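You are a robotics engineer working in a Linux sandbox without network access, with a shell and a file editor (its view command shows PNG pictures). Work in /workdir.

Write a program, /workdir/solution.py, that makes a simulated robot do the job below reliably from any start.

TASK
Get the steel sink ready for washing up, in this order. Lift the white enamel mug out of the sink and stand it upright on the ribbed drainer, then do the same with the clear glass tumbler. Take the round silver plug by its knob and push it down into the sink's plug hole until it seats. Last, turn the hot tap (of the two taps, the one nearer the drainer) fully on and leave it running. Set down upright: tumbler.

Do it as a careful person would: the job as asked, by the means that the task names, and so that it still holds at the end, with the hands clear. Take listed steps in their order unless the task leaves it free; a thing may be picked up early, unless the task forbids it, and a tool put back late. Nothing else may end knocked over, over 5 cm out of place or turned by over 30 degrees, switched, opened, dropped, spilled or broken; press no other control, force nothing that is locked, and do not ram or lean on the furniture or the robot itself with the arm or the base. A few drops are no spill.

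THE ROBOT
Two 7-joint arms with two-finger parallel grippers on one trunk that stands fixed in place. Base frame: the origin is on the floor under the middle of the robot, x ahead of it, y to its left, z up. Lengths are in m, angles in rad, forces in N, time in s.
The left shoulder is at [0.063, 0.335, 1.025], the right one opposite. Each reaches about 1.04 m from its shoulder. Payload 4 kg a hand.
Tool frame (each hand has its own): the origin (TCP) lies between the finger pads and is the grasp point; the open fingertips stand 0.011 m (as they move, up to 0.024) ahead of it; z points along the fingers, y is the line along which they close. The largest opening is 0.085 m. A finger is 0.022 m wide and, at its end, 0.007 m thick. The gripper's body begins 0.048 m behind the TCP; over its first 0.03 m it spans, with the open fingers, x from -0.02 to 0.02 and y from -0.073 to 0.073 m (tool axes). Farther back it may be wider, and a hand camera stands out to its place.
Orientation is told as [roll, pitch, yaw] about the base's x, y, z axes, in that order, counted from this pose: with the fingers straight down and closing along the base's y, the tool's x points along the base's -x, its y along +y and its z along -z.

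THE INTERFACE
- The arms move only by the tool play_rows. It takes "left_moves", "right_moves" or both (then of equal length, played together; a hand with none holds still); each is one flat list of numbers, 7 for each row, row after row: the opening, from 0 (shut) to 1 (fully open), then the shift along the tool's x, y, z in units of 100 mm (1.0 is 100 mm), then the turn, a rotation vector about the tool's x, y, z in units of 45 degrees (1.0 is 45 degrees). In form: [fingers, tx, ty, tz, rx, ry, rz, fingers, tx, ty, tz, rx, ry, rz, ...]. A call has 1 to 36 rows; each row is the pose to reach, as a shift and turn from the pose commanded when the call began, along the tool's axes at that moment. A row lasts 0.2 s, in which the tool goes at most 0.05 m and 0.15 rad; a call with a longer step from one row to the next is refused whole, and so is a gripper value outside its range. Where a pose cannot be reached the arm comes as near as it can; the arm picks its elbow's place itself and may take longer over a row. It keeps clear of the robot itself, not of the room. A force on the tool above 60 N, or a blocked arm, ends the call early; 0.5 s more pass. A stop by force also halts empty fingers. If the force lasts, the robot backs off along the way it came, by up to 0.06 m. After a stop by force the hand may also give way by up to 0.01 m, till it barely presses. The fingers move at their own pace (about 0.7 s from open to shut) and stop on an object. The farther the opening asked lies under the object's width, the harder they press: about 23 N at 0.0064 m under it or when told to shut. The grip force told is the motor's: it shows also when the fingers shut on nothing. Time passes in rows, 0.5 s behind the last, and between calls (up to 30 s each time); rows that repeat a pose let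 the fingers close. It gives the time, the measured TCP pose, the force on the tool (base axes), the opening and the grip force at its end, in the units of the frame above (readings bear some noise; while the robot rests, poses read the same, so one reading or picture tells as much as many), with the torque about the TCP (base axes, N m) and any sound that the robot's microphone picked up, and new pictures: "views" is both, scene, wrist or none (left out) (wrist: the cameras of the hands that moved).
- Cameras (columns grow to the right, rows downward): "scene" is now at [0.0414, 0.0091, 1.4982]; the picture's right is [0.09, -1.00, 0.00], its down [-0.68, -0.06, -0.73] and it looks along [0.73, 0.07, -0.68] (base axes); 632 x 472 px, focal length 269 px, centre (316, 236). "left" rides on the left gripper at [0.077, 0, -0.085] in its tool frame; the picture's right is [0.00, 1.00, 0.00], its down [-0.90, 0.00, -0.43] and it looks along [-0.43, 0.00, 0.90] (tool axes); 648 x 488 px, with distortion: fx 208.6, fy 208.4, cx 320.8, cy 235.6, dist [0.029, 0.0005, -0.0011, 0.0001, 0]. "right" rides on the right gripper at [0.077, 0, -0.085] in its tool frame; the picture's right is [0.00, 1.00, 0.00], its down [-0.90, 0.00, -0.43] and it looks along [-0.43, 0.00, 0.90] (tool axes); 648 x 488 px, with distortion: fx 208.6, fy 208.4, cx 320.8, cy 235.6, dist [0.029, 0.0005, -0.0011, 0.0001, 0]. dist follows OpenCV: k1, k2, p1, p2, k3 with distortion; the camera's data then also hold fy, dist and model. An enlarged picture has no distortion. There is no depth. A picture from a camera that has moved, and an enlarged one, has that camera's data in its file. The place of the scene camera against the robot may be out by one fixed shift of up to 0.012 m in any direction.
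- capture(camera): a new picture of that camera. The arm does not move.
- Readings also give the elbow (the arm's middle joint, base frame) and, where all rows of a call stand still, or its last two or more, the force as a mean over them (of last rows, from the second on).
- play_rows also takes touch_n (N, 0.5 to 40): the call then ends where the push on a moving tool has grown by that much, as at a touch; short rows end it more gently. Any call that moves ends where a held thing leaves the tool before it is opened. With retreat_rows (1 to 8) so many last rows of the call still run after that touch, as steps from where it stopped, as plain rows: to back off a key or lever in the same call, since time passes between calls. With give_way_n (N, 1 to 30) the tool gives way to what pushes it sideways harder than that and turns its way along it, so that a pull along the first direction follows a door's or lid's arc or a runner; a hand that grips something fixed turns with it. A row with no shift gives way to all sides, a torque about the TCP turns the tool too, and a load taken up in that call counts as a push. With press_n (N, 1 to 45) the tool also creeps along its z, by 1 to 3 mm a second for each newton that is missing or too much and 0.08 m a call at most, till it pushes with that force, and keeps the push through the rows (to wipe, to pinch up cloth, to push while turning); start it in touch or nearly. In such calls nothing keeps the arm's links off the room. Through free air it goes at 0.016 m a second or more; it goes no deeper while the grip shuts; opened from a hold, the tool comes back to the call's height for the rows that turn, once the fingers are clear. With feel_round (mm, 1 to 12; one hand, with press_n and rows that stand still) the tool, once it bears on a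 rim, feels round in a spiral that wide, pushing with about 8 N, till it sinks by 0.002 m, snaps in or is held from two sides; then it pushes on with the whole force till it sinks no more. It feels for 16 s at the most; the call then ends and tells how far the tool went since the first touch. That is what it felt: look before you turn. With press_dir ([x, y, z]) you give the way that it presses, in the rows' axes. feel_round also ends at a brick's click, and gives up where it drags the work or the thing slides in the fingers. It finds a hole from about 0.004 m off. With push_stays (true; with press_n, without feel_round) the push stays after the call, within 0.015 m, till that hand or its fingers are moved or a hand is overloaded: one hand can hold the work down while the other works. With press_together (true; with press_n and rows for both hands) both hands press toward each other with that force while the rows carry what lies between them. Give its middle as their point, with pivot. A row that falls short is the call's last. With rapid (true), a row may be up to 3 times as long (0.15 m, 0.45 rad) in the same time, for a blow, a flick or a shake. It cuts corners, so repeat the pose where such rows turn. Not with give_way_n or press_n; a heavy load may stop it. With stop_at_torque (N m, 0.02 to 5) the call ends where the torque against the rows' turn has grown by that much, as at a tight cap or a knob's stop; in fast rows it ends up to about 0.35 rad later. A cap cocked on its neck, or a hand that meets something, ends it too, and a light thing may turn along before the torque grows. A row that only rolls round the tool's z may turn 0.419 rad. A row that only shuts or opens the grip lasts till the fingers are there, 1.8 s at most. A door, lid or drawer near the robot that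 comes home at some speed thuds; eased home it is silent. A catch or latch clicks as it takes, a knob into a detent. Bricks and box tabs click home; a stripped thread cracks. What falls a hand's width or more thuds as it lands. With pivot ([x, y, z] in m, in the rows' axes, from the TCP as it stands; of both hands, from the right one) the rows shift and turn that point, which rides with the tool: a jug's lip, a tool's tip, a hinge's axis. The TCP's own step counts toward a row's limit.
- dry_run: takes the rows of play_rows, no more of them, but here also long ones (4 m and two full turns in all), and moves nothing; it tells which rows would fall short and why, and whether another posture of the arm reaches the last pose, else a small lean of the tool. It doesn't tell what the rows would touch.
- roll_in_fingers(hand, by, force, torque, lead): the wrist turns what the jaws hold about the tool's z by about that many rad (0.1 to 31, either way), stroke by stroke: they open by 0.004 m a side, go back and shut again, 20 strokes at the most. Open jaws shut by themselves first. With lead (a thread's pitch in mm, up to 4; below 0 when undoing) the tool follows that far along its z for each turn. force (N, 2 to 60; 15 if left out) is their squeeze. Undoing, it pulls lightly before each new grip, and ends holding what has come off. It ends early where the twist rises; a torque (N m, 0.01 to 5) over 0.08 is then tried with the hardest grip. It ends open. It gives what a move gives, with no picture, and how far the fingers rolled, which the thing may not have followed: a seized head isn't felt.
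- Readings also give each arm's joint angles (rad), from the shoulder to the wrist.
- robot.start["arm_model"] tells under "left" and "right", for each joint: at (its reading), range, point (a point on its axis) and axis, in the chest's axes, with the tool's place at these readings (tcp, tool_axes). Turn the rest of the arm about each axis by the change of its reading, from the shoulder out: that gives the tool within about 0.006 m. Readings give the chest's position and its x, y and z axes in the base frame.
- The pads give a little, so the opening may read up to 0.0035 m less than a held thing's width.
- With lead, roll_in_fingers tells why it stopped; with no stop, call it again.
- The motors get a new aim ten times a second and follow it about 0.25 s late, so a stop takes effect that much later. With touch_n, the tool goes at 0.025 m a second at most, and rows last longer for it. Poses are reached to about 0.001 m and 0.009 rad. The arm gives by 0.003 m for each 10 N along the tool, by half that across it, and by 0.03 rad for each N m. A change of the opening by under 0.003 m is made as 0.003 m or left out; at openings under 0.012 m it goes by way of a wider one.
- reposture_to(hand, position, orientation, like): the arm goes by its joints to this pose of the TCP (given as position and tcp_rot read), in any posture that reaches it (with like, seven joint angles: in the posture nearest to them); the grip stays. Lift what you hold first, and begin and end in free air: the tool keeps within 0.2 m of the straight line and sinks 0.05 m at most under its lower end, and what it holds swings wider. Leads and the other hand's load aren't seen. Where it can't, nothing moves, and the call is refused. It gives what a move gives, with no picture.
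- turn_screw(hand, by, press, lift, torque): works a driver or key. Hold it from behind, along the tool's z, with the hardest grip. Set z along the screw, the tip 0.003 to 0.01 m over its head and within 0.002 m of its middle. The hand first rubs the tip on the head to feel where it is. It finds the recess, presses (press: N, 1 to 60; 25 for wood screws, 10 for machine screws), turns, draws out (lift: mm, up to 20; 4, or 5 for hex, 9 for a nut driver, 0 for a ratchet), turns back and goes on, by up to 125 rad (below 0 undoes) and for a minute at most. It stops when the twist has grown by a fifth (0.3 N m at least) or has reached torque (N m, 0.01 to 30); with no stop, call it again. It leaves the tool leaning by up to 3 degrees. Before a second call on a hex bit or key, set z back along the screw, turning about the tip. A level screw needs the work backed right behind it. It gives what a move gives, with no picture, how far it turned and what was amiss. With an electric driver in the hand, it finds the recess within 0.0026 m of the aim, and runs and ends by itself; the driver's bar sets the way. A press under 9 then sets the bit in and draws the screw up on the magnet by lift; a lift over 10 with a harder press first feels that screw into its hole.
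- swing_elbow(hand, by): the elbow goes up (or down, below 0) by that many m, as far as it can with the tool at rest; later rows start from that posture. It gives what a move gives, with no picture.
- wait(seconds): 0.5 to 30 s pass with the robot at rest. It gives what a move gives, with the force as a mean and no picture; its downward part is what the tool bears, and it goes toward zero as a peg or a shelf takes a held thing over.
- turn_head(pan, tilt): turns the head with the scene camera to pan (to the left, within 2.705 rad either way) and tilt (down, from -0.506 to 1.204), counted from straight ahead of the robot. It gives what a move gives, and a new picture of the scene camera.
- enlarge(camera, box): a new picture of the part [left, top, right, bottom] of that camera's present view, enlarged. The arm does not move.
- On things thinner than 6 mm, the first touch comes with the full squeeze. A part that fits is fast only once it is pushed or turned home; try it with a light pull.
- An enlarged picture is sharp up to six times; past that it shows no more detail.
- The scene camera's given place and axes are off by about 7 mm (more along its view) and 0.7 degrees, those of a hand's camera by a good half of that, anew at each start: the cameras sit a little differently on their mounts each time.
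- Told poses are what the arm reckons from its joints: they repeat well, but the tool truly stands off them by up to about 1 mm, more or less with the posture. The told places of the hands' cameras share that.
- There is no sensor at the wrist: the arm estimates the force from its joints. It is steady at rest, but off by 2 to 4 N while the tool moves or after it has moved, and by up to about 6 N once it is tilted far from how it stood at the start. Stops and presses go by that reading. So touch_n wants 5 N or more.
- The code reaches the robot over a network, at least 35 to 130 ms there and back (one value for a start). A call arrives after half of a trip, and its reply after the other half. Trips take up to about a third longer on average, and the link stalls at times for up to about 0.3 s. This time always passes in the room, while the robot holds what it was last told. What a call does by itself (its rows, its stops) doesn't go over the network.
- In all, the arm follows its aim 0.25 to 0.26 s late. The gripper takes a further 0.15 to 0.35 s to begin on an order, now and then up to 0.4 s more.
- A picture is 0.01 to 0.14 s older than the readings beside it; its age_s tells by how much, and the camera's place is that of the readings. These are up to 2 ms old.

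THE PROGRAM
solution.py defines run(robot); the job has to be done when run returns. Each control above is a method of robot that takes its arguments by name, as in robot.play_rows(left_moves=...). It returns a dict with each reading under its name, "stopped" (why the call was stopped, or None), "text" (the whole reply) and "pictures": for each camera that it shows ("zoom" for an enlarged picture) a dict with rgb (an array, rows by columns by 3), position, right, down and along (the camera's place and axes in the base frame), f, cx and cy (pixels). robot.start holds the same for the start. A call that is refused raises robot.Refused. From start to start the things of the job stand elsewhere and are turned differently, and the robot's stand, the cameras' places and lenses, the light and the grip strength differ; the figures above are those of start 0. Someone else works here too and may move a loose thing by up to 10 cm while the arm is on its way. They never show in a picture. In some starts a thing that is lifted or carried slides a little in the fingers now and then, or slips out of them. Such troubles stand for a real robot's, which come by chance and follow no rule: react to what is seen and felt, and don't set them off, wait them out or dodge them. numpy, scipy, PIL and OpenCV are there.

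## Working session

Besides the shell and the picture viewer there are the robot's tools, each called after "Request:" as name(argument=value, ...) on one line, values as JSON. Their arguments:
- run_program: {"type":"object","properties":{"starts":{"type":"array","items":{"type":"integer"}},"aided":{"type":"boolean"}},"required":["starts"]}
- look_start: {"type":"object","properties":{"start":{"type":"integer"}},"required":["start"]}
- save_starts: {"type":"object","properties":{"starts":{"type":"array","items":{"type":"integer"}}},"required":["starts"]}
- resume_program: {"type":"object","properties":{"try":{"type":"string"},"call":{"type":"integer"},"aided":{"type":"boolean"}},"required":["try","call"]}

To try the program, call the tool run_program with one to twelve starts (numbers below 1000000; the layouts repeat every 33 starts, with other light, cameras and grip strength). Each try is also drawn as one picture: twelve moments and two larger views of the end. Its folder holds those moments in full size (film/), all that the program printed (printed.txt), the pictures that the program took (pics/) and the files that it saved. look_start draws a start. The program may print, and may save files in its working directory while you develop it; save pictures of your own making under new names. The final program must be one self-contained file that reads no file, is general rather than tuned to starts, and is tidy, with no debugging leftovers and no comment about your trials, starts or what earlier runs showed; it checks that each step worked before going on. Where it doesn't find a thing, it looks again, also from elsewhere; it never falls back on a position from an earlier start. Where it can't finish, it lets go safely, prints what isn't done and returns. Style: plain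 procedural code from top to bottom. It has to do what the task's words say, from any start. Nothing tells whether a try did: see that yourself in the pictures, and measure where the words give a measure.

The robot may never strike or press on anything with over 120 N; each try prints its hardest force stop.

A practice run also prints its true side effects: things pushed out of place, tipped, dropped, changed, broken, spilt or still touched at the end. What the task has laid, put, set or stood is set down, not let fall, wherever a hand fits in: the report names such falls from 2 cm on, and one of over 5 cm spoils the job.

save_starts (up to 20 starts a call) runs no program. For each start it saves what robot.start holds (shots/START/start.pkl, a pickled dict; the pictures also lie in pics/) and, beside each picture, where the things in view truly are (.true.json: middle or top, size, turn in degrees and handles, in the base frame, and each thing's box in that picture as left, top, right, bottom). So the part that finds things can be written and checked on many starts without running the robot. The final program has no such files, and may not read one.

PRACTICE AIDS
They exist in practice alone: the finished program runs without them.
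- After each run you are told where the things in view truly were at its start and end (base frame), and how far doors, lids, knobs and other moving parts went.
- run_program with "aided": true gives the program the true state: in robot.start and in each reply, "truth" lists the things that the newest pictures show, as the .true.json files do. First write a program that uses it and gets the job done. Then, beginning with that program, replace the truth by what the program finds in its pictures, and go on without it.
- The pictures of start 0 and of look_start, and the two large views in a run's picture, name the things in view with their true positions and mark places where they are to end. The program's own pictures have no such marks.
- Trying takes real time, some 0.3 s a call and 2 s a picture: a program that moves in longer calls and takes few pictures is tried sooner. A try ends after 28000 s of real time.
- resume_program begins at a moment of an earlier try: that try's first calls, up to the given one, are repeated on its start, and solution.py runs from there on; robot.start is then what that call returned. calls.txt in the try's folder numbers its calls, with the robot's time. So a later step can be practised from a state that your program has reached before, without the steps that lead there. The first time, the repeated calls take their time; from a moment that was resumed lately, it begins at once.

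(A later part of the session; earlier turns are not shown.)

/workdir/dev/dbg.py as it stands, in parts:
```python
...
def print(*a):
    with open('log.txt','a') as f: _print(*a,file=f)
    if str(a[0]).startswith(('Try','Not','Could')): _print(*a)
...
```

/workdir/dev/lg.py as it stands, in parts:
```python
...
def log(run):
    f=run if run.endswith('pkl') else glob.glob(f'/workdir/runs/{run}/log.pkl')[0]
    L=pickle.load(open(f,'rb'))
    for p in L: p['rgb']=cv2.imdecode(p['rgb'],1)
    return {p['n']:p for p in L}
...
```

Request:
run_program(starts=[124,125,126,127,128,129,130,131,132,135,139,144])

```text
start 124: the program ran to its end; ended at 304 s after 155 calls; force stops 0; side effects: none; picture: runs/023_start124/film.png
truly, at the start (base frame, m): enamel mug middle [0.737, -0.263, 0.657], turned 51.0 degrees; catering sink drainer top [0.725, 0.395, 0.895], turned -90.0 degrees; tumbler middle [0.568, -0.27, 0.663], turned -32.0 degrees; plug middle [0.736, 0.331, 0.908], turned 51.0 degrees; catering sink plug hole top [0.73, -0.178, 0.617], turned -90.0 degrees; hot tap head middle [0.99, -0.088, 1.073], turned to 0.0 degrees (shut 0.0, open 85.0)
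truly, at the end (base frame, m): enamel mug middle [0.56, 0.241, 0.935], turned 90.0 degrees; catering sink drainer top [0.725, 0.395, 0.895], turned -90.0 degrees; tumbler middle [0.639, 0.514, 0.941], turned 47.0 degrees; plug middle [0.73, -0.179, 0.63], turned 12.0 degrees; catering sink plug hole top [0.73, -0.178, 0.617], turned -90.0 degrees; hot tap head middle [0.99, -0.088, 1.073], turned to 85.0 degrees (shut 0.0, open 85.0)
truly, parts that move: hot tap head turns from 0 (shut) to 85 (open) degrees: 0 at the start, 0 to 85 on the way, 85 at the end; cold tap head turns from 0 (shut) to 85 (open) degrees: 0 at the start, 0 to 0 on the way, 0 at the end
Trying again: the mug is no longer where it was.

start 125: the program ran to its end; ended at 253 s after 122 calls; force stops 0; side effects: none; picture: runs/023_start125/film.png
truly, at the start (base frame, m): enamel mug middle [0.597, -0.048, 0.657], turned 116.0 degrees; catering sink drainer top [0.725, 0.445, 0.895], turned -90.0 degrees; tumbler middle [0.82, -0.355, 0.663], turned -114.0 degrees; plug middle [0.739, 0.226, 0.908], turned -65.0 degrees; catering sink plug hole top [0.73, -0.128, 0.617], turned -90.0 degrees; hot tap head middle [0.99, -0.038, 1.073], turned to 0.0 degrees (shut 0.0, open 85.0)
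truly, at the end (base frame, m): enamel mug middle [0.625, 0.446, 0.935], turned 154.0 degrees; catering sink drainer top [0.725, 0.445, 0.895], turned -90.0 degrees; tumbler middle [0.555, 0.29, 0.941], turned -37.0 degrees; plug middle [0.731, -0.129, 0.63], turned -95.0 degrees; catering sink plug hole top [0.73, -0.128, 0.617], turned -90.0 degrees; hot tap head middle [0.99, -0.038, 1.073], turned to 85.0 degrees (shut 0.0, open 85.0)
truly, parts that move: hot tap head turns from 0 (shut) to 85 (open) degrees: 0 at the start, 0 to 85 on the way, 85 at the end; cold tap head turns from 0 (shut) to 85 (open) degrees: 0 at the start, 0 to 0 on the way, 0 at the end

start 126: the program ran to its end; ended at 297 s after 144 calls; force stops 0; side effects: none; picture: runs/023_start126/film.png
truly, at the start (base frame, m): enamel mug middle [0.797, -0.369, 0.657], turned -104.0 degrees; catering sink drainer top [0.725, 0.295, 0.895], turned -90.0 degrees; tumbler middle [0.621, -0.474, 0.663], turned -122.0 degrees; plug middle [0.628, 0.131, 0.908], turned 173.0 degrees; catering sink plug hole top [0.73, -0.278, 0.617], turned -90.0 degrees; hot tap head middle [0.99, -0.188, 1.073], turned to 0.0 degrees (shut 0.0, open 85.0)
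truly, at the end (base frame, m): enamel mug middle [0.566, 0.289, 0.935], turned -37.0 degrees; catering sink drainer top [0.725, 0.295, 0.895], turned -90.0 degrees; tumbler middle [0.677, 0.448, 0.941], turned -72.0 degrees; plug middle [0.731, -0.277, 0.63], turned 134.0 degrees; catering sink plug hole top [0.73, -0.278, 0.617], turned -90.0 degrees; hot tap head middle [0.99, -0.188, 1.073], turned to 85.0 degrees (shut 0.0, open 85.0)
truly, parts that move: hot tap head turns from 0 (shut) to 85 (open) degrees: 0 at the start, 0 to 85 on the way, 85 at the end; cold tap head turns from 0 (shut) to 85 (open) degrees: 0 at the start, 0 to 0 on the way, 0 at the end

start 127: the program ran to its end; ended at 291 s after 143 calls; force stops 0; side effects: none; picture: runs/023_start127/film.png
truly, at the start (base frame, m): enamel mug middle [0.663, -0.048, 0.657], turned 25.0 degrees; catering sink drainer top [0.725, 0.345, 0.895], turned -90.0 degrees; tumbler middle [0.648, -0.446, 0.663], turned -10.0 degrees; plug middle [0.68, 0.286, 0.908], turned 65.0 degrees; catering sink plug hole top [0.73, -0.228, 0.617], turned -90.0 degrees; hot tap head middle [0.99, -0.138, 1.073], turned to 0.0 degrees (shut 0.0, open 85.0)
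truly, at the end (base frame, m): enamel mug middle [0.602, 0.472, 0.935], turned 73.0 degrees; catering sink drainer top [0.725, 0.345, 0.895], turned -90.0 degrees; tumbler middle [0.554, 0.185, 0.941], turned 62.0 degrees; plug middle [0.731, -0.227, 0.63], turned 17.0 degrees; catering sink plug hole top [0.73, -0.228, 0.617], turned -90.0 degrees; hot tap head middle [0.99, -0.138, 1.073], turned to 85.0 degrees (shut 0.0, open 85.0)
truly, parts that move: hot tap head turns from 0 (shut) to 85 (open) degrees: 0 at the start, 0 to 85 on the way, 85 at the end; cold tap head turns from 0 (shut) to 85 (open) degrees: 0 at the start, 0 to 0 on the way, 0 at the end

start 128: the program ran to its end; ended at 357 s after 178 calls; force stops 0; side effects: none; picture: runs/023_start128/film.png
truly, at the start (base frame, m): enamel mug middle [0.522, -0.13, 0.657], turned 76.0 degrees; catering sink drainer top [0.725, 0.345, 0.895], turned -90.0 degrees; tumbler middle [0.678, -0.261, 0.663], turned 23.0 degrees; plug middle [0.681, 0.181, 0.908], turned 139.0 degrees; catering sink plug hole top [0.73, -0.228, 0.617], turned -90.0 degrees; hot tap head middle [0.99, -0.138, 1.073], turned to 0.0 degrees (shut 0.0, open 85.0)
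truly, at the end (base frame, m): enamel mug middle [0.613, 0.474, 0.935], turned 32.0 degrees; catering sink drainer top [0.725, 0.345, 0.895], turned -90.0 degrees; tumbler middle [0.841, 0.303, 0.941], turned 59.0 degrees; plug middle [0.728, -0.229, 0.63], turned 93.0 degrees; catering sink plug hole top [0.73, -0.228, 0.617], turned -90.0 degrees; hot tap head middle [0.99, -0.138, 1.073], turned to 85.0 degrees (shut 0.0, open 85.0); glasswasher start button middle [0.482, 0.88, 1.061], slid to -0.0 (shut 0.0, open 0.002)
truly, parts that move: hot tap head turns from 0 (shut) to 85 (open) degrees: 0 at the start, 0 to 85 on the way, 85 at the end; glasswasher start button slides from 0 (shut) to 2 (open) mm: -0 at the start, -0 to -0 on the way, -0 at the end; cold tap head turns from 0 (shut) to 85 (open) degrees: 0 at the start, 0 to 0 on the way, 0 at the end
Trying again: the mug is no longer where it was.
Trying again: stopped in row 6 (left hand): the held thing left the tool; the commanded pose is now the measured one.

start 129: the program ran to its end; ended at 284 s after 140 calls; force stops 0; side effects: none; picture: runs/023_start129/film.png
truly, at the start (base frame, m): enamel mug middle [0.545, -0.116, 0.657], turned 3.0 degrees; catering sink drainer top [0.725, 0.345, 0.895], turned -90.0 degrees; tumbler middle [0.695, -0.341, 0.663], turned -47.0 degrees; plug middle [0.799, 0.22, 0.908], turned 167.0 degrees; catering sink plug hole top [0.73, -0.228, 0.617], turned -90.0 degrees; hot tap head middle [0.99, -0.138, 1.073], turned to 0.0 degrees (shut 0.0, open 85.0)
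truly, at the end (base frame, m): enamel mug middle [0.65, 0.349, 0.935], turned 24.0 degrees; catering sink drainer top [0.725, 0.345, 0.895], turned -90.0 degrees; tumbler middle [0.562, 0.178, 0.941], turned -13.0 degrees; plug middle [0.73, -0.227, 0.63], turned 137.0 degrees; catering sink plug hole top [0.73, -0.228, 0.617], turned -90.0 degrees; hot tap head middle [0.99, -0.138, 1.073], turned to 85.0 degrees (shut 0.0, open 85.0)
truly, parts that move: hot tap head turns from 0 (shut) to 85 (open) degrees: 0 at the start, 0 to 85 on the way, 85 at the end; cold tap head turns from 0 (shut) to 85 (open) degrees: 0 at the start, 0 to 0 on the way, 0 at the end

start 130: the program ran to its end; ended at 248 s after 132 calls; force stops 0; side effects: none; picture: runs/023_start130/film.png
truly, at the start (base frame, m): enamel mug middle [0.611, -0.462, 0.657], turned 42.0 degrees; catering sink drainer top [0.969, -0.127, 0.895], turned -135.0 degrees; tumbler middle [0.298, -0.555, 0.663], turned 96.0 degrees; plug middle [0.875, -0.054, 0.908], turned -80.0 degrees; catering sink plug hole top [0.568, -0.535, 0.617], turned -135.0 degrees; hot tap head middle [0.815, -0.656, 1.073], turned to 0.0 degrees (shut 0.0, open 85.0)
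truly, at the end (base frame, m): enamel mug middle [0.848, -0.231, 0.935], turned 69.0 degrees; catering sink drainer top [0.969, -0.127, 0.895], turned -135.0 degrees; tumbler middle [0.731, -0.123, 0.941], turned -130.0 degrees; plug middle [0.567, -0.535, 0.63], turned -99.0 degrees; catering sink plug hole top [0.568, -0.535, 0.617], turned -135.0 degrees; hot tap head middle [0.815, -0.656, 1.073], turned to 85.0 degrees (shut 0.0, open 85.0)
truly, parts that move: hot tap head turns from 0 (shut) to 85 (open) degrees: 0 at the start, 0 to 85 on the way, 85 at the end; cold tap head turns from 0 (shut) to 85 (open) degrees: 0 at the start, 0 to 0 on the way, 0 at the end
Trying again: the mug is no longer where it was.

start 131: the program ran to its end; ended at 294 s after 147 calls; force stops 0; side effects: none; picture: runs/023_start131/film.png
truly, at the start (base frame, m): enamel mug middle [0.638, -0.092, 0.657], turned -114.0 degrees; catering sink drainer top [0.725, 0.345, 0.895], turned -90.0 degrees; tumbler middle [0.86, -0.389, 0.663], turned -29.0 degrees; plug middle [0.776, 0.21, 0.908], turned 163.0 degrees; catering sink plug hole top [0.73, -0.228, 0.617], turned -90.0 degrees; hot tap head middle [0.99, -0.138, 1.073], turned to 0.0 degrees (shut 0.0, open 85.0)
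truly, at the end (base frame, m): enamel mug middle [0.635, 0.33, 0.935], turned -93.0 degrees; catering sink drainer top [0.725, 0.345, 0.895], turned -90.0 degrees; tumbler middle [0.555, 0.185, 0.941], turned -32.0 degrees; plug middle [0.73, -0.226, 0.63], turned 156.0 degrees; catering sink plug hole top [0.73, -0.228, 0.617], turned -90.0 degrees; hot tap head middle [0.99, -0.138, 1.073], turned to 85.0 degrees (shut 0.0, open 85.0); glasswasher start button middle [0.482, 0.88, 1.061], slid to -0.0 (shut 0.0, open 0.002)
truly, parts that move: hot tap head turns from 0 (shut) to 85 (open) degrees: 0 at the start, 0 to 85 on the way, 85 at the end; glasswasher start button slides from 0 (shut) to 2 (open) mm: -0 at the start, -0 to -0 on the way, -0 at the end; cold tap head turns from 0 (shut) to 85 (open) degrees: 0 at the start, 0 to 0 on the way, 0 at the end

start 132: the program ran to its end; ended at 335 s after 173 calls; force stops 0; side effects: none; picture: runs/023_start132/film.png
truly, at the start (base frame, m): enamel mug middle [0.789, -0.281, 0.657], turned -101.0 degrees; catering sink drainer top [0.725, 0.345, 0.895], turned -90.0 degrees; tumbler middle [0.586, -0.375, 0.663], turned -20.0 degrees; plug middle [0.668, 0.269, 0.908], turned -82.0 degrees; catering sink plug hole top [0.73, -0.228, 0.617], turned -90.0 degrees; hot tap head middle [0.99, -0.138, 1.073], turned to 0.0 degrees (shut 0.0, open 85.0)
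truly, at the end (base frame, m): enamel mug middle [0.562, 0.168, 0.935], turned -77.0 degrees; catering sink drainer top [0.725, 0.345, 0.895], turned -90.0 degrees; tumbler middle [0.602, 0.464, 0.941], turned 52.0 degrees; plug middle [0.729, -0.227, 0.63], turned -124.0 degrees; catering sink plug hole top [0.73, -0.228, 0.617], turned -90.0 degrees; hot tap head middle [0.99, -0.138, 1.073], turned to 85.0 degrees (shut 0.0, open 85.0)
truly, parts that move: hot tap head turns from 0 (shut) to 85 (open) degrees: 0 at the start, 0 to 85 on the way, 85 at the end; cold tap head turns from 0 (shut) to 85 (open) degrees: 0 at the start, 0 to 0 on the way, 0 at the end
Trying again: the mug is no longer where it was.
Trying again: the tumbler has slid down to the fingertips.

start 135: the program ran to its end; ended at 262 s after 125 calls; force stops 0; side effects: none; picture: runs/023_start135/film.png
truly, at the start (base frame, m): enamel mug middle [0.797, -0.01, 0.657], turned 140.0 degrees; catering sink drainer top [0.725, 0.445, 0.895], turned -90.0 degrees; tumbler middle [0.862, -0.363, 0.663], turned 53.0 degrees; plug middle [0.72, 0.374, 0.908], turned -137.0 degrees; catering sink plug hole top [0.73, -0.128, 0.617], turned -90.0 degrees; hot tap head middle [0.99, -0.038, 1.073], turned to 0.0 degrees (shut 0.0, open 85.0)
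truly, at the end (base frame, m): enamel mug middle [0.58, 0.55, 0.935], turned -170.0 degrees; catering sink drainer top [0.725, 0.445, 0.895], turned -90.0 degrees; tumbler middle [0.544, 0.281, 0.941], turned 105.0 degrees; plug middle [0.73, -0.129, 0.63], turned -178.0 degrees; catering sink plug hole top [0.73, -0.128, 0.617], turned -90.0 degrees; hot tap head middle [0.99, -0.038, 1.073], turned to 85.0 degrees (shut 0.0, open 85.0)
truly, parts that move: hot tap head turns from 0 (shut) to 85 (open) degrees: 0 at the start, 0 to 85 on the way, 85 at the end; cold tap head turns from 0 (shut) to 85 (open) degrees: 0 at the start, 0 to 0 on the way, 0 at the end

start 139: the program ran to its end; ended at 597 s after 338 calls; force stops 0; side effects: sink drain1 plug was dropped, not set down; picture: runs/023_start139/film.png
truly, at the start (base frame, m): enamel mug middle [0.659, 0.002, 0.657], turned -96.0 degrees; catering sink drainer top [0.725, 0.445, 0.895], turned -90.0 degrees; tumbler middle [0.835, -0.172, 0.663], turned 1.0 degrees; plug middle [0.635, 0.264, 0.908], turned 146.0 degrees; catering sink plug hole top [0.73, -0.128, 0.617], turned -90.0 degrees; hot tap head middle [0.99, -0.038, 1.073], turned to 0.0 degrees (shut 0.0, open 85.0)
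truly, at the end (base frame, m): enamel mug middle [0.608, 0.476, 0.935], turned -45.0 degrees; catering sink drainer top [0.725, 0.445, 0.895], turned -90.0 degrees; tumbler middle [0.759, 0.399, 0.941], turned 30.0 degrees; plug middle [0.589, 0.036, 0.634], turned -120.0 degrees; catering sink plug hole top [0.73, -0.128, 0.617], turned -90.0 degrees; hot tap head middle [0.99, -0.038, 1.073], turned to 0.0 degrees (shut 0.0, open 85.0)
truly, parts that move: hot tap head turns from 0 (shut) to 85 (open) degrees: 0 at the start, 0 to 0 on the way, 0 at the end; cold tap head turns from 0 (shut) to 85 (open) degrees: 0 at the start, 0 to 0 on the way, 0 at the end
Trying again: the mug is no longer where it was.
Trying again: the tumbler has slid down to the fingertips.
Trying again: stopped in row 7 (left hand): the held thing left the tool; the commanded pose is now the measured one.
Trying again: stopped in row 8 (left hand): the held thing left the tool; the commanded pose is now the measured one.
Trying again: the fingers missed the plug.
Trying again: the plug is not to be seen standing anywhere.
Trying again: the plug is not to be seen standing anywhere.
Trying again: the plug is not to be seen standing anywhere.
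Trying again: the plug is not to be seen standing anywhere.
Trying again: the plug is not to be seen standing anywhere.
Not done: seat the plug; turn the hot tap fully on

start 144: the program ran to its end; ended at 210 s after 118 calls; force stops 0; side effects: none; picture: runs/023_start144/film.png
truly, at the start (base frame, m): enamel mug middle [0.686, 0.534, 0.657], turned -42.0 degrees; catering sink drainer top [0.339, 0.757, 0.895], turned -45.0 degrees; tumbler middle [0.595, 0.382, 0.663], turned -93.0 degrees; plug middle [0.266, 0.542, 0.908], turned -98.0 degrees; catering sink plug hole top [0.748, 0.356, 0.617], turned -45.0 degrees; hot tap head middle [0.868, 0.603, 1.073], turned to 0.0 degrees (shut 0.0, open 85.0)
truly, at the end (base frame, m): enamel mug middle [0.523, 0.747, 0.935], turned 26.0 degrees; catering sink drainer top [0.339, 0.757, 0.895], turned -45.0 degrees; tumbler middle [0.308, 0.772, 0.941], turned -40.0 degrees; plug middle [0.747, 0.356, 0.63], turned -145.0 degrees; catering sink plug hole top [0.748, 0.356, 0.617], turned -45.0 degrees; hot tap head middle [0.868, 0.603, 1.073], turned to 85.0 degrees (shut 0.0, open 85.0)
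truly, parts that move: hot tap head turns from 0 (shut) to 85 (open) degrees: 0 at the start, 0 to 85 on the way, 85 at the end; cold tap head turns from 0 (shut) to 85 (open) degrees: 0 at the start, 0 to 0 on the way, 0 at the end
Trying again: the tumbler is no longer where it was.
```

```bash
cd /workdir; sed -n '/Done: stand the tumbler/,$p' runs/023_start139/log.txt | grep -v "is_look_alike" | cut -c1-280 | head -70
```

```text
Done: stand the tumbler on the drainer
  277 locate pic#146 plug hole [ 0.7232 -0.127   0.617 ] 0.04 -> (1.001, [ 0.7302 -0.127   0.617 ]) 
  279 locate pic#148 plug hole [ 0.7302 -0.127   0.617 ] 0.012 -> (0.9615, [ 0.7307 -0.1275  0.617 ]) 
  284 locate pic#151 plug [0.636  0.2641 0.895 ] 0.03 -> (0.8705, [0.6353 0.2641 0.895 ]) 
  284 inspect plug [0.636  0.2641 0.895 ] -> True {foot=[0.6353 0.2641 0.895 ] handle=None}
  284 plan_carry plug [0.6353 0.2641 0.895 ] [[ 0.7307 -0.1275  0.617 ]] [0.] 0.3 -> None 
  284 plan_carry plug [0.6353 0.2641 0.895 ] arr(12, 3) arr(12,) 1.05 -> {cost=0.1378 hand=left held=[-0.     0.     0.035] take=[ 0.6353  0.2641  0.93   -0.1745  0.      0.    ] put=[ 0.5945  0.0241  0.652  -0.3491  0.      0.    ] spot=[0.5945 0.0241 0.617 ]} 
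  286 locate pic#153 plug [0.6353 0.2641 0.895 ] 0.02 -> (0.8725, [0.6358 0.2641 0.895 ]) 
  288 locate pic#155 plug [0.6358 0.2641 0.895 ] 0.02 -> (0.7723, [0.6358 0.2641 0.895 ]) 
  290 feel_toward [ 0.6358  0.2641  0.93   -0.1745  0.      0.    ] 7 0.005 -> False at [ 0.6363  0.2644  0.93   -0.1746  0.002   0.002 ] F [ 0.  -0.8  1.5] w 0.0445 el 1.3281
  292 set_fingers 0 -> None at [ 0.6362  0.2643  0.9301 -0.1746  0.002  -0.    ] F [ 0.  -1.1  1.5] w 0.0207 el 1.3281
  ! call 158 ['stopped in row 7 (left hand): the held thing left the tool; the commanded pose is now the measured one']
    carry 158 294 [0.6363, 0.2648, 0.97] 0.0 22.7
Trying again: stopped in row 7 (left hand): the held thing left the tool; the commanded pose is now the measured one.
  295 set_fingers 0.044 -> None at [ 0.6363  0.2649  0.9703 -0.1746  0.002   0.002 ] F [-0.4 -0.7 -1.2] w 0.0435 el 1.3371
  299 set_fingers 0.085 -> None at [ 0.5594  0.2654  1.0867 -0.0106 -0.     -0.003 ] F [ 0.7 -0.5  0.1] w 0.0847 el 1.3941
  299 locate pic#162 plug [0.6364 0.2649 0.895 ] 0.03 -> (0.87, [0.6364 0.2642 0.895 ]) 
  299 inspect plug [0.6364 0.2649 0.895 ] -> True {foot=[0.6364 0.2642 0.895 ] handle=None}
  299 plan_carry plug [0.6364 0.2642 0.895 ] [[ 0.7307 -0.1275  0.617 ]] [0.] 0.3 -> None 
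  299 plan_carry plug [0.6364 0.2642 0.895 ] arr(12, 3) arr(12,) 1.05 -> {cost=0.1378 hand=left held=[-0.     0.     0.035] take=[ 0.6364  0.2642  0.93   -0.1745  0.      0.    ] put=[ 0.5945  0.0241  0.652  -0.3491  0.      0.    ] spot=[0.5945 0.0241 0.617 ]} 
  301 locate pic#164 plug [0.6364 0.2642 0.895 ] 0.02 -> (0.8706, [0.6362 0.2647 0.895 ]) 
  303 locate pic#166 plug [0.6362 0.2647 0.895 ] 0.02 -> (0.7699, [0.6362 0.2642 0.895 ]) 
  305 feel_toward [ 0.6362  0.2642  0.93   -0.1745  0.      0.    ] 7 0.005 -> False at [ 0.6371  0.2645  0.9299 -0.1746  0.005   0.003 ] F [ 0.4 -0.3  0.8] w 0.0439 el 1.33
  306 set_fingers 0 -> None at [ 0.637   0.2644  0.9301 -0.1746  0.005   0.003 ] F [ 0.3 -0.5  0.7] w 0.0204 el 1.3301
    carry 169 308 [0.6369, 0.2645, 0.9699] 0.0201 27.5
    carry 170 310 [0.5665, 0.2144, 1.031] 0.0201 28.1
  ! call 171 ['heard: thud', 'stopped in row 8 (left hand): the held thing left the tool; the commanded pose is now the measured one']
    carry 171 312 [0.5847, 0.0906, 0.9436] 0.0 23.0
Trying again: stopped in row 8 (left hand): the held thing left the tool; the commanded pose is now the measured one.
  314 set_fingers 0.044 -> None at [ 0.5844  0.0901  0.9437 -0.2846 -0.      0.    ] F [-0.7 -0.2  0.6] w 0.0439 el 1.3349
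  317 set_fingers 0.085 -> None at [ 0.5474  0.051   0.8093 -0.0066 -0.001   0.002 ] F [-0.1  0.1  0.1] w 0.0853 el 1.2969
  317 locate pic#175 plug [0.5847 0.0907 0.617 ] 0.03 -> (0.3547, [0.5593 0.0826 0.617 ]) 
  317 inspect plug [0.5847 0.0907 0.617 ] -> False {foot=[0.5847 0.0907 0.617 ] handle=None}
  335 locate pic#184 plug [ 0.7365 -0.1255  0.617 ] 0.03 -> (0.8577, [ 0.7267 -0.1259  0.617 ]) 
  335 inspect plug [ 0.7365 -0.1255  0.617 ] -> False None
  338 locate pic#186 plug [0.5961 0.0401 0.617 ] 0.03 -> (0.7186, [0.5922 0.0404 0.617 ]) 
  338 inspect plug [0.5961 0.0401 0.617 ] -> True {foot=[0.5922 0.0404 0.617 ] handle=None}
  338 plan_carry plug [0.5922 0.0404 0.617 ] [[ 0.7307 -0.1275  0.617 ]] [0.] 0.3 -> {cost=0.07006 hand=right held=[-0.     0.     0.035] take=[0.5922 0.0404 0.652  0.5236 0.     0.    ] put=[ 0.7307 -0.1275  0.652   0.3491  0.      0.    ] spot=[ 0.7307 -0.1275  0.617 ]} 
  341 locate pic#188 plug [0.5922 0.0404 0.617 ] 0.02 -> (0.5704, [0.5916 0.0341 0.617 ]) 
  343 locate pic#190 plug [0.5916 0.0341 0.617 ] 0.02 -> (0.456, [0.5899 0.036  0.617 ]) 
  345 feel_toward [0.5899 0.036  0.652  0.5236 0.     0.    ] 7 0.005 -> False at [ 0.59    0.0371  0.6542  0.5256  0.002  -0.    ] F [-1.5 -0.2  1.7] w 0.0445 el 1.1601
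  347 set_fingers 0 -> None at [0.5919 0.0419 0.6632 0.5256 0.011  0.025 ] F [-3.9  4.1 12.2] w 0.0296 el 1.164
Trying again: the fingers missed the plug.
  349 set_fingers 0.044 -> None at [0.5929 0.0442 0.6687 0.5196 0.012  0.035 ] F [ 0.7 -0.3 -2.7] w 0.0445 el 1.167
  352 feel_toward [0.5929 0.0442 0.7287 0.5196 0.012  0.035 ] 20 0.005 -> False at [ 0.5894  0.0384  0.7123  0.5236 -0.002   0.    ] F [ 0.7 -1.5 -2.7] w 0.0445 el 1.1959
  355 set_fingers 0.085 -> None at [ 0.5532  0.0348  0.8084 -0.0066  0.004   0.002 ] F [-0.7  0.2 -0.8] w 0.0853 el 1.274
  355 locate pic#197 plug [0.5899 0.036  0.617 ] 0.03 -> (0.5862, [0.5892 0.044  0.617 ]) 
  355 inspect plug [0.5899 0.036  0.617 ] -> False {foot=[0.5899 0.036  0.617 ] handle=None}
  362 locate pic#203 plug [ 0.7353 -0.1243  0.617 ] 0.03 -> (0.8725, [ 0.7241 -0.1334  0.617 ]) 
  362 inspect plug [ 0.7353 -0.1243  0.617 ] -> False None
  364 locate pic#205 plug [0.5865 0.0437 0.617 ] 0.03 -> (0.5649, [0.5843 0.0409 0.617 ]) 
  364 inspect plug [0.5865 0.0437 0.617 ] -> False None
  370 locate pic#209 plug [ 0.7353 -0.1255  0.617 ] 0.03 -> (0.8724, [ 0.7225 -0.1279  0.617 ]) 
  370 inspect plug [ 0.7353 -0.1255  0.617 ] -> False None
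  372 locate pic#211 plug [0.5877 0.0437 0.617 ] 0.03 -> (0.5421, [0.5853 0.041  0.617 ]) 
  372 inspect plug [0.5877 0.0437 0.617 ] -> False None
  375 locate pic#213 plug [0.8937 0.1061 0.617 ] 0.03 -> (0.2714, [0.8976 0.1058 0.617 ]) 
  375 inspect plug [0.8937 0.1061 0.617 ] -> False None
Trying again: the plug is not to be seen standing anywhere.
  393 set_fingers 0.085 -> None at [ 0.5711  0.4474  1.1301 -0.0086  0.443  -0.001 ] F [ 0.6 -0.8 -0.1] w 0.0853 el 1.433
  420 locate pic#238 plug [ 0.7329 -0.1231  0.617 ] 0.03 -> (0.8668, [ 0.722  -0.1272  0.617 ]) 
  420 inspect plug [ 0.7329 -0.1231  0.617 ] -> False None
  422 locate pic#240 plug [0.5865 0.0425 0.617 ] 0.03 -> (0.5768, [0.5838 0.0404 0.617 ]) 
  422 inspect plug [0.5865 0.0425 0.617 ] -> False None
  427 locate pic#244 plug [ 0.7329 -0.1231  0.617 ] 0.03 -> (0.8614, [ 0.7215 -0.1277  0.617 ]) 
  427 inspect plug [ 0.7329 -0.1231  0.617 ] -> False None
  429 locate pic#246 plug [0.5865 0.0425 0.617 ] 0.03 -> (0.5716, [0.5838 0.0409 0.617 ]) 
  429 inspect plug [0.5865 0.0425 0.617 ] -> False None
  432 locate pic#248 plug [0.8949 0.1073 0.617 ] 0.03 -> (0.2785, [0.8941 0.1065 0.617 ]) 
  432 inspect plug [0.8949 0.1073 0.617 ] -> False None
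```

```bash
cd /workdir && cat dev/lg.py; python3 dev/lg.py runs/023_start139 3 0.66 182 186 188 190 197 205
```

```text
import sys,pickle,glob,cv2,numpy as np
sys.path.insert(0,'/workdir/dev')
from u import mont
def log(run):
    f=run if run.endswith('pkl') else glob.glob(f'/workdir/runs/{run}/log.pkl')[0]
    L=pickle.load(open(f,'rb'))
    for p in L: p['rgb']=cv2.imdecode(p['rgb'],1)
    return {p['n']:p for p in L}
if __name__=='__main__':
    L=log(sys.argv[1]); mont([L[int(n)]['rgb'] for n in sys.argv[4:]],int(sys.argv[2]),float(sys.argv[3]))Traceback (most recent call last):
  File "/workdir/dev/lg.py", line 10, in <module>
    L=log(sys.argv[1]); mont([L[int(n)]['rgb'] for n in sys.argv[4:]],int(sys.argv[2]),float(sys.argv[3]))
  File "/workdir/dev/lg.py", line 5, in log
    f=run if run.endswith('pkl') else glob.glob(f'/workdir/runs/{run}/log.pkl')[0]
                                      ~~~~~~~~~~~~~~~~~~~~~~~~~~~~~~~~~~~~~~~~~^^^
IndexError: list index out of range
```

View /workdir/view/a.png

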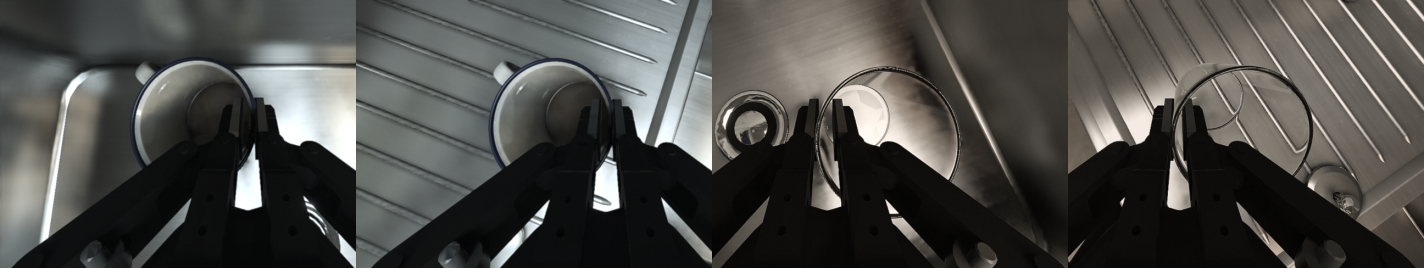

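```bash
cd /workdir && python3 - <<'E'
import sys; sys.path.insert(0,'dev')
from lg import *
L=log('023_start139'); print([k for k in L if 170<k<215])
E
python3 dev/lg.py 023_start139 3 0.66 175 186 188 190 197 205
```

```text
[175, 177, 182, 184, 186, 188, 190, 197, 199, 201, 203, 205, 207, 209, 211, 213]
```

View /workdir/view/a.png

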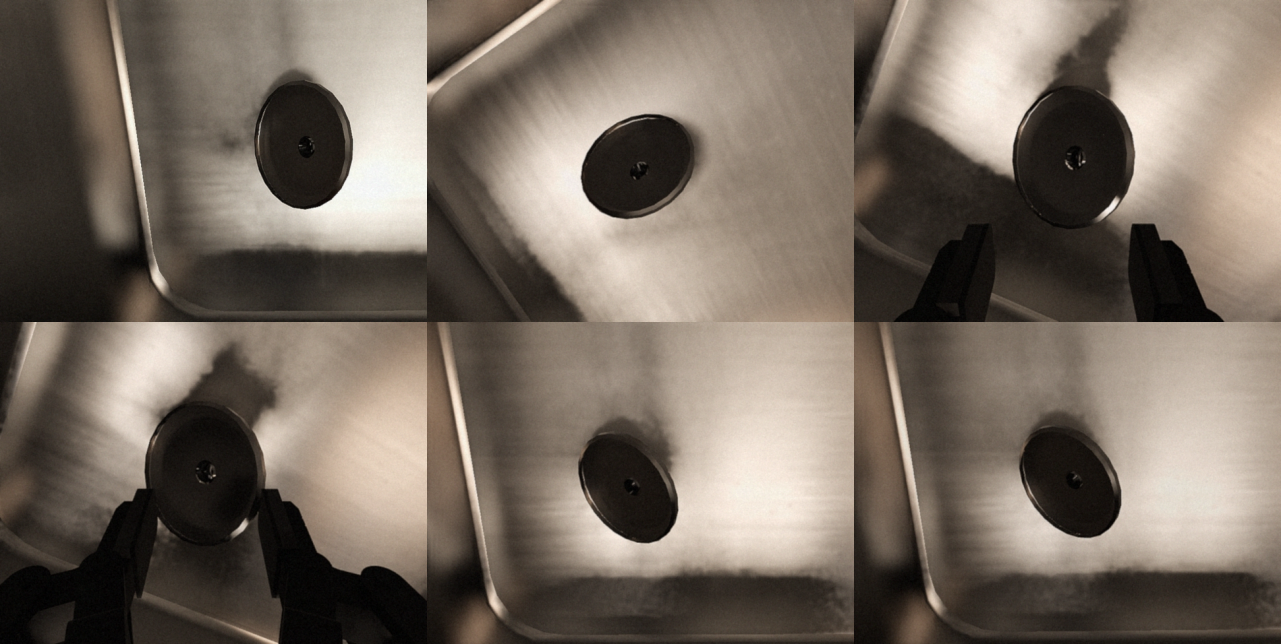

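```bash
cd /workdir && cat > dev/slides.py <<'E'
import re,glob,sys
import numpy as np
tot={}
for f in sorted(sum([glob.glob(f'/workdir/runs/{r}_start*/log.txt') for r in sys.argv[1:]],[])):
    name=None; out=[]; last=None; lean=0
    for l in open(f):
        m=re.search(r'plan_carry (\w+).*take=\[([^\]]*)\]',l)
        if m: name=m[1]; lean=float(m[2].split()[4])
        m=re.search(r'feel_toward \[([^\]]*)\] 6 0.003 -> (\w+) at \[([^\]]*)\]',l)
        if m: last=float(m[3].split()[2])-float(m[1].split()[2])-.015
        if 'set_fingers 0.038' in l and last is not None:
            tot.setdefault(name,[]).append(last)
            if last>.0035: out.append(f'{name} lean {lean} {1000*last:.0f}mm')
            last=None
        if l.startswith('Trying') and ('left the tool' in l or 'slid' in l): out.append(f'{name} '+('OUT' if 'left the' in l else 'SAG'))
    if out: print(f.split('/')[-2],out)
print({k:len(v) for k,v in tot.items()})
E
python3 dev/slides.py 017 018 021 022 023
```

```text
017_start12 ['tumbler lean 0.0 4mm']
017_start13 ['tumbler lean 0.525 6mm']
017_start14 ['mug lean 0.3 5mm', 'tumbler lean 0.525 7mm']
017_start19 ['mug lean 0.45 11mm', 'tumbler lean 0.0 4mm', 'plug lean 0.0 4mm']
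017_start5 ['tumbler lean 0.3 4mm', 'plug lean 0.0 4mm']
017_start6 ['mug lean 0.6 7mm']
017_start7 ['tumbler lean 0.3 4mm']
017_start9 ['mug lean 0.6 4mm']
018_start18 ['tumbler lean 0.6 17mm']
018_start20 ['mug lean 0.525 5mm']
018_start21 ['mug lean 0.45 7mm', 'tumbler lean 0.525 8mm', 'plug OUT']
018_start23 ['mug lean 0.6 12mm', 'tumbler lean 0.6 12mm']
018_start25 ['tumbler lean 0.3 6mm']
018_start26 ['tumbler lean 0.525 4mm']
018_start27 ['mug lean 0.525 5mm', 'tumbler lean 0.0 5mm', 'tumbler lean 0.0 14mm']
018_start28 ['tumbler lean 0.3 11mm']
018_start32 ['tumbler lean 0.3 7mm']
021_start101 ['mug lean 0.375 7mm', 'tumbler lean 0.6 7mm']
021_start102 ['mug lean 0.3 8mm', 'tumbler lean 0.6 8mm']
021_start103 ['mug lean 0.6 4mm', 'tumbler lean 0.525 4mm']
021_start105 ['tumbler lean 0.15 13mm', 'plug OUT']
021_start107 ['mug lean 0.375 5mm', 'tumbler lean 0.6 8mm']
021_start108 ['mug lean 0.6 5mm']
021_start110 ['tumbler lean 0.0 4mm']
021_start111 ['tumbler lean 0.0 6mm', 'plug OUT']
022_start112 ['tumbler lean 0.525 4mm']
022_start113 ['tumbler lean 0.6 6mm']
022_start114 ['mug lean 0.6 5mm', 'tumbler lean 0.375 7mm']
022_start117 ['tumbler lean 0.525 4mm']
022_start118 ['mug SAG', 'mug lean 0.6 17mm', 'tumbler lean 0.0 6mm']
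022_start119 ['mug lean 0.525 4mm']
022_start122 ['tumbler lean 0.6 4mm']
022_start123 ['tumbler lean 0.0 4mm', 'plug lean 0.225 6mm']
023_start125 ['tumbler lean 0.525 5mm']
023_start126 ['mug lean 0.525 6mm', 'tumbler lean 0.0 8mm']
023_start128 ['tumbler lean 0.525 5mm', 'plug OUT']
023_start132 ['mug lean 0.3 4mm', 'tumbler SAG', 'tumbler lean 0.6 45mm', 'plug lean 0.0 4mm']
023_start135 ['tumbler lean 0.525 4mm']
023_start139 ['tumbler lean 0.375 42mm', 'tumbler SAG', 'tumbler lean 0.225 28mm', 'plug OUT', 'plug OUT']
023_start144 ['tumbler lean 0.0 5mm']
{'mug': 62, 'tumbler': 70, 'plug': 95}
```

```bash
cd /workdir && for r in 023_start132 023_start139 022_start118; do echo == $r; grep -B5 -A14 "slid down" runs/$r/log.txt | grep -v is_look | cut -c1-220; done; grep -n -B12 -A3 "6 0.003" runs/023_start132/log.txt | sed -n '/plan_carry tumbler/,$p' | grep -E "carry|feel" | tail -32 | head -14| cut -c1-200
```

```text
== 023_start132
  135 locate pic#73 tumbler [ 0.5861 -0.3785  0.617 ] 0.02 -> (0.7116, [ 0.5847 -0.377   0.617 ]) 
  137 locate pic#75 tumbler [ 0.5847 -0.377   0.617 ] 0.02 -> (0.7118, [ 0.5852 -0.3772  0.617 ]) 
  140 feel_toward [ 0.6172 -0.3587  0.689  -1.0472  0.6     0.    ] 7 0.005 -> False at [ 0.617  -0.3596  0.6888 -1.0506  0.599  -0.005 ] F [-0.8 -1.7  0.9] w 0.0444 el 1.0491
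  142 set_fingers 0 -> None at [ 0.6182 -0.3592  0.6927 -1.0436  0.597  -0.014 ] F [-0.3 -0.6  4.6] w 0.0132 el 1.049
    carry 78 144 [0.6166, -0.359, 0.7282] 0.0057 35.2
Trying again: the tumbler has slid down to the fingertips.
    carry 80 146 [0.63, -0.212, 0.7332] 0.0027 31.6
    carry 81 147 [0.6307, -0.2117, 0.7333] 0.0027 31.3
  147 feel_toward [ 0.6297 -0.2123  0.6739 -1.0526  0.595  -0.002 ] 6 0.003 -> True at [ 0.6307 -0.2117  0.7333 -1.0486  0.606  -0.005 ] F [1.6 0.5 0.4] w 0.0027 el 1.1849
    carry 82 149 [0.6291, -0.2122, 0.7335] 0.0027 31.8
  149 feel_toward [ 0.6297 -0.2123  0.6739 -1.0526  0.595  -0.002 ] 6 0.003 -> True at [ 0.6291 -0.2122  0.7335 -1.0526  0.599  -0.002 ] F [ 1.2  0.1 -0.7] w 0.0027 el 1.186
    carry 83 150 [0.6292, -0.2123, 0.7337] 0.0381 0.1
  150 set_fingers 0.038 -> None at [ 0.6292 -0.2123  0.7337 -1.0526  0.599   0.    ] F [1.3 0.2 0.2] w 0.0381 el 1.186
  152 feel_toward [ 0.6291 -0.2122  0.7635 -1.0526  0.599  -0.002 ] 20 0.005 -> False at [ 0.6291 -0.2124  0.7628 -1.0526  0.597  -0.002 ] F [ 0.6  1.  -1.2] w 0.0381 el 1.2049
  157 set_fingers 0.085 -> None at [ 0.5664 -0.1755  0.864  -1.0486  0.15    0.    ] F [-1.5 -0.4  0.1] w 0.0852 el 1.2337
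  157 locate pic#88 tumbler [ 0.597  -0.2306  0.617 ] 0.03 -> (0.8269, [ 0.5997 -0.2376  0.617 ]) 
  157 inspect tumbler [ 0.597  -0.2306  0.617 ] -> True {foot=[ 0.5997 -0.2376  0.617 ] handle=None}
  157 plan_carry tumbler [ 0.5997 -0.2376  0.617 ] arr(36, 3) arr(36,) 0.6 -> {cost=0.399 hand=left held=[-0.0213  0.037   0.0688] take=[ 0.6235 -0.2092  0.689  -0.6981  0.3     0.    ] put=[0.5884 0.4944 0.967  0.3491 0
  159 locate pic#90 tumbler [ 0.5997 -0.2376  0.617 ] 0.02 -> (0.7326, [ 0.5983 -0.2342  0.617 ]) 
== 023_start139
  221 locate pic#111 tumbler [0.6722 0.0241 0.617 ] 0.02 -> (0.7592, [0.6734 0.0224 0.617 ]) 
  222 locate pic#113 tumbler [0.6734 0.0224 0.617 ] 0.02 -> (0.7496, [0.6731 0.0219 0.617 ]) 
  225 feel_toward [ 0.6546 -0.0101  0.689  -0.5236  0.225   0.    ] 7 0.005 -> False at [ 0.6546 -0.0101  0.6886 -0.5216  0.223  -0.002 ] F [0.2 0.  1.2] w 0.0445 el 1.1909
  227 set_fingers 0 -> None at [ 0.6556 -0.0102  0.691  -0.5256  0.225   0.009 ] F [1.7 0.8 3.3] w 0.0065 el 1.1919
    carry 116 229 [0.6557, -0.01, 0.7291] 0.0048 26.1
Trying again: the tumbler has slid down to the fingertips.
    carry 118 230 [0.6752, -0.0181, 0.7284] 0.0048 26.6
    carry 119 232 [0.6762, -0.0187, 0.7171] 0.0048 26.0
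  232 feel_toward [ 0.6762 -0.0187  0.6741 -0.5226  0.223  -0.003 ] 6 0.003 -> True at [ 0.6762 -0.0187  0.7171 -0.5236  0.218   0.005 ] F [ 0.1 -0.1 -1.2] w 0.0048 el 1.19
    carry 120 233 [0.6762, -0.0187, 0.7172] 0.0048 26.7
  233 feel_toward [ 0.6762 -0.0187  0.6741 -0.5226  0.223  -0.003 ] 6 0.003 -> True at [ 0.6762 -0.0187  0.7172 -0.5286  0.223   0.    ] F [ 0.1  0.  -0.9] w 0.0048 el 1.1907
    carry 121 235 [0.6762, -0.0187, 0.7173] 0.0381 0.1
  235 set_fingers 0.038 -> None at [ 0.6762 -0.0187  0.7173 -0.5286  0.223   0.    ] F [ 0.1 -0.3 -0.2] w 0.0381 el 1.1907
  236 feel_toward [ 0.6762 -0.0187  0.7472 -0.5286  0.223   0.    ] 20 0.005 -> False at [ 0.6758 -0.0185  0.7467 -0.5306  0.223   0.    ] F [-0.1  0.  -0.9] w 0.0381 el 1.2089
  242 set_fingers 0.085 -> None at [ 0.6175  0.014   0.8745 -0.0056 -0.     -0.002 ] F [ 0.3 -1.   0.1] w 0.0853 el 1.2599
  242 locate pic#126 tumbler [0.6947 0.0133 0.617 ] 0.03 -> (0.9097, [0.6961 0.0092 0.617 ]) 
  242 inspect tumbler [0.6947 0.0133 0.617 ] -> True {foot=[0.6961 0.0092 0.617 ] handle=None}
  242 plan_carry tumbler [0.6961 0.0092 0.617 ] arr(29, 3) arr(29,) 0.6 -> {cost=0.3905 hand=left held=[-0.0161 -0.037   0.0702] take=[ 0.6776 -0.0228  0.689  -0.5236  0.225   0.    ] put=[ 0.7451  0.368   0.967  -0.3491
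  244 locate pic#128 tumbler [0.6961 0.0092 0.617 ] 0.02 -> (0.7614, [0.6973 0.0104 0.617 ]) 
== 022_start118
  101 locate pic#54 mug [ 0.7121 -0.2389  0.617 ] 0.02 -> (0.7572, [ 0.7126 -0.2403  0.617 ]) 
  102 locate pic#56 mug [ 0.7126 -0.2403  0.617 ] 0.02 -> (0.7, [ 0.7126 -0.2405  0.617 ]) 
  106 feel_toward [ 0.7331 -0.205   0.677  -0.5236  0.6     0.    ] 7 0.005 -> False at [ 0.7338 -0.2051  0.6776 -0.5256  0.599  -0.    ] F [0.8 0.5 1.5] w 0.0448 el 1.071
  108 set_fingers 0 -> None at [ 0.7335 -0.2057  0.6784 -0.5216  0.602  -0.005 ] F [-0.4  1.5  4. ] w 0.0121 el 1.0729
    carry 59 110 [0.7336, -0.2058, 0.7174] 0.0088 44.2
Trying again: the mug has slid down to the fingertips.
    carry 61 112 [0.7168, -0.1464, 0.7173] 0.0088 43.0
    carry 62 114 [0.7173, -0.1463, 0.694] 0.0088 43.5
  114 feel_toward [ 0.7169 -0.146   0.6621 -0.5256  0.604   0.004 ] 6 0.003 -> True at [ 0.7173 -0.1463  0.694  -0.5236  0.602  -0.002 ] F [-2.5  1.9  0.9] w 0.0088 el 1.143
    carry 63 116 [0.7168, -0.1466, 0.6938] 0.0088 44.2
  116 feel_toward [ 0.7169 -0.146   0.6621 -0.5256  0.604   0.004 ] 6 0.003 -> True at [ 0.7168 -0.1466  0.6938 -0.5166  0.604  -0.007 ] F [-2.2  2.8  0.6] w 0.0088 el 1.143
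    carry 64 117 [0.7171, -0.146, 0.6936] 0.0376 0.0
  117 set_fingers 0.038 -> None at [ 0.7171 -0.146   0.6936 -0.5216  0.609   0.    ] F [-1.   1.1  0.4] w 0.0376 el 1.1439
  119 feel_toward [ 0.7168 -0.1466  0.7238 -0.5166  0.604  -0.007 ] 20 0.005 -> False at [ 0.7171 -0.1462  0.7239 -0.5186  0.604  -0.005 ] F [-1.4  1.5  0. ] w 0.0376 el 1.1628
  124 set_fingers 0.085 -> None at [ 0.6552 -0.1579  0.8433 -0.5236  0.299   0.003 ] F [-0.7  1.   0.6] w 0.0851 el 1.203
  124 locate pic#69 mug [ 0.6971 -0.1818  0.617 ] 0.03 -> (0.8752, [ 0.7124 -0.1816  0.617 ]) 
  124 inspect mug [ 0.6971 -0.1818  0.617 ] -> True {foot=[ 0.7124 -0.1816  0.617 ] handle=3.142}
  124 plan_carry mug [ 0.7124 -0.1816  0.617 ] arr(46, 3) arr(46,) 0.6 -> {cost=0.5693 hand=left held=[-0.0261  0.041   0.054 ] take=[ 0.7329 -0.1461  0.677  -0.5236  0.45    0.    ] put=[0.7987 0.4292 0.955  0.     0.45
  126 locate pic#71 mug [ 0.7124 -0.1816  0.617 ] 0.02 -> (0.6948, [ 0.712  -0.1814  0.617 ]) 
62-    carry 83 150 [0.6292, -0.2123, 0.7337] 0.0381 0.1
64-  152 feel_toward [ 0.6291 -0.2122  0.7635 -1.0526  0.599  -0.002 ] 20 0.005 -> False at [ 0.6291 -0.2124  0.7628 -1.0526  0.597  -0.002 ] F [ 0.6  1.  -1.2] w 0.0381 el 1.2049
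69-  157 plan_carry tumbler [ 0.5997 -0.2376  0.617 ] arr(36, 3) arr(36,) 0.6 -> {cost=0.399 hand=left held=[-0.0213  0.037   0.0688] take=[ 0.6235 -0.2092  0.689  -0.6981  0.3     0.    ] put=[0.5884
72-  164 feel_toward [ 0.6221 -0.206   0.689  -0.6981  0.3     0.    ] 7 0.005 -> False at [ 0.622  -0.2059  0.6886 -0.7016  0.298  -0.006 ] F [ 0.5 -0.6 -0.3] w 0.0444 el 1.1302
74-    carry 95 167 [0.6218, -0.2067, 0.7293] 0.0072 36.0
75-    carry 97 172 [0.6885, 0.1107, 1.0981] 0.0072 36.0
76-    carry 98 177 [0.5887, 0.495, 1.007] 0.0072 35.6
77-    carry 99 181 [0.5895, 0.4942, 0.9692] 0.0072 35.8
78:  181 feel_toward [0.5884 0.4944 0.952  0.3491 0.3    0.    ] 6 0.003 -> True at [ 0.5895  0.4942  0.9692  0.3506  0.302  -0.005 ] F [-0.7  2.1 -1.3] w 0.0072 el 1.404
79-    carry 100 182 [0.5895, 0.4942, 0.9692] 0.0375 0.1
81-  184 feel_toward [ 0.5895  0.4942  0.9992  0.3506  0.302  -0.005 ] 20 0.005 -> False at [ 0.5888  0.4941  0.9989  0.3506  0.295  -0.004 ] F [-0.7  0.4 -1.1] w 0.0375 el 1.4089
92-  228 plan_carry plug [0.6695 0.2664 0.895 ] [[ 0.7288 -0.2264  0.617 ]] [0.] 0.3 -> None 
93-  228 plan_carry plug [0.6695 0.2664 0.895 ] arr(8, 3) [0.0625 0.0682 0.0643 0.0712 0.0622 0.0692 0.0701 0.0638] 1.05 -> {cost=0.09295 hand=left held=[-0.     0.     0.035] take=[ 0.6695  0.2664  0
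96-  234 feel_toward [ 0.6688  0.2669  0.93   -0.1745  0.      0.    ] 7 0.005 -> False at [ 0.6682  0.2668  0.9293 -0.1726 -0.003  -0.004 ] F [-0.5 -0.9  1.2] w 0.0447 el 1.3109
```

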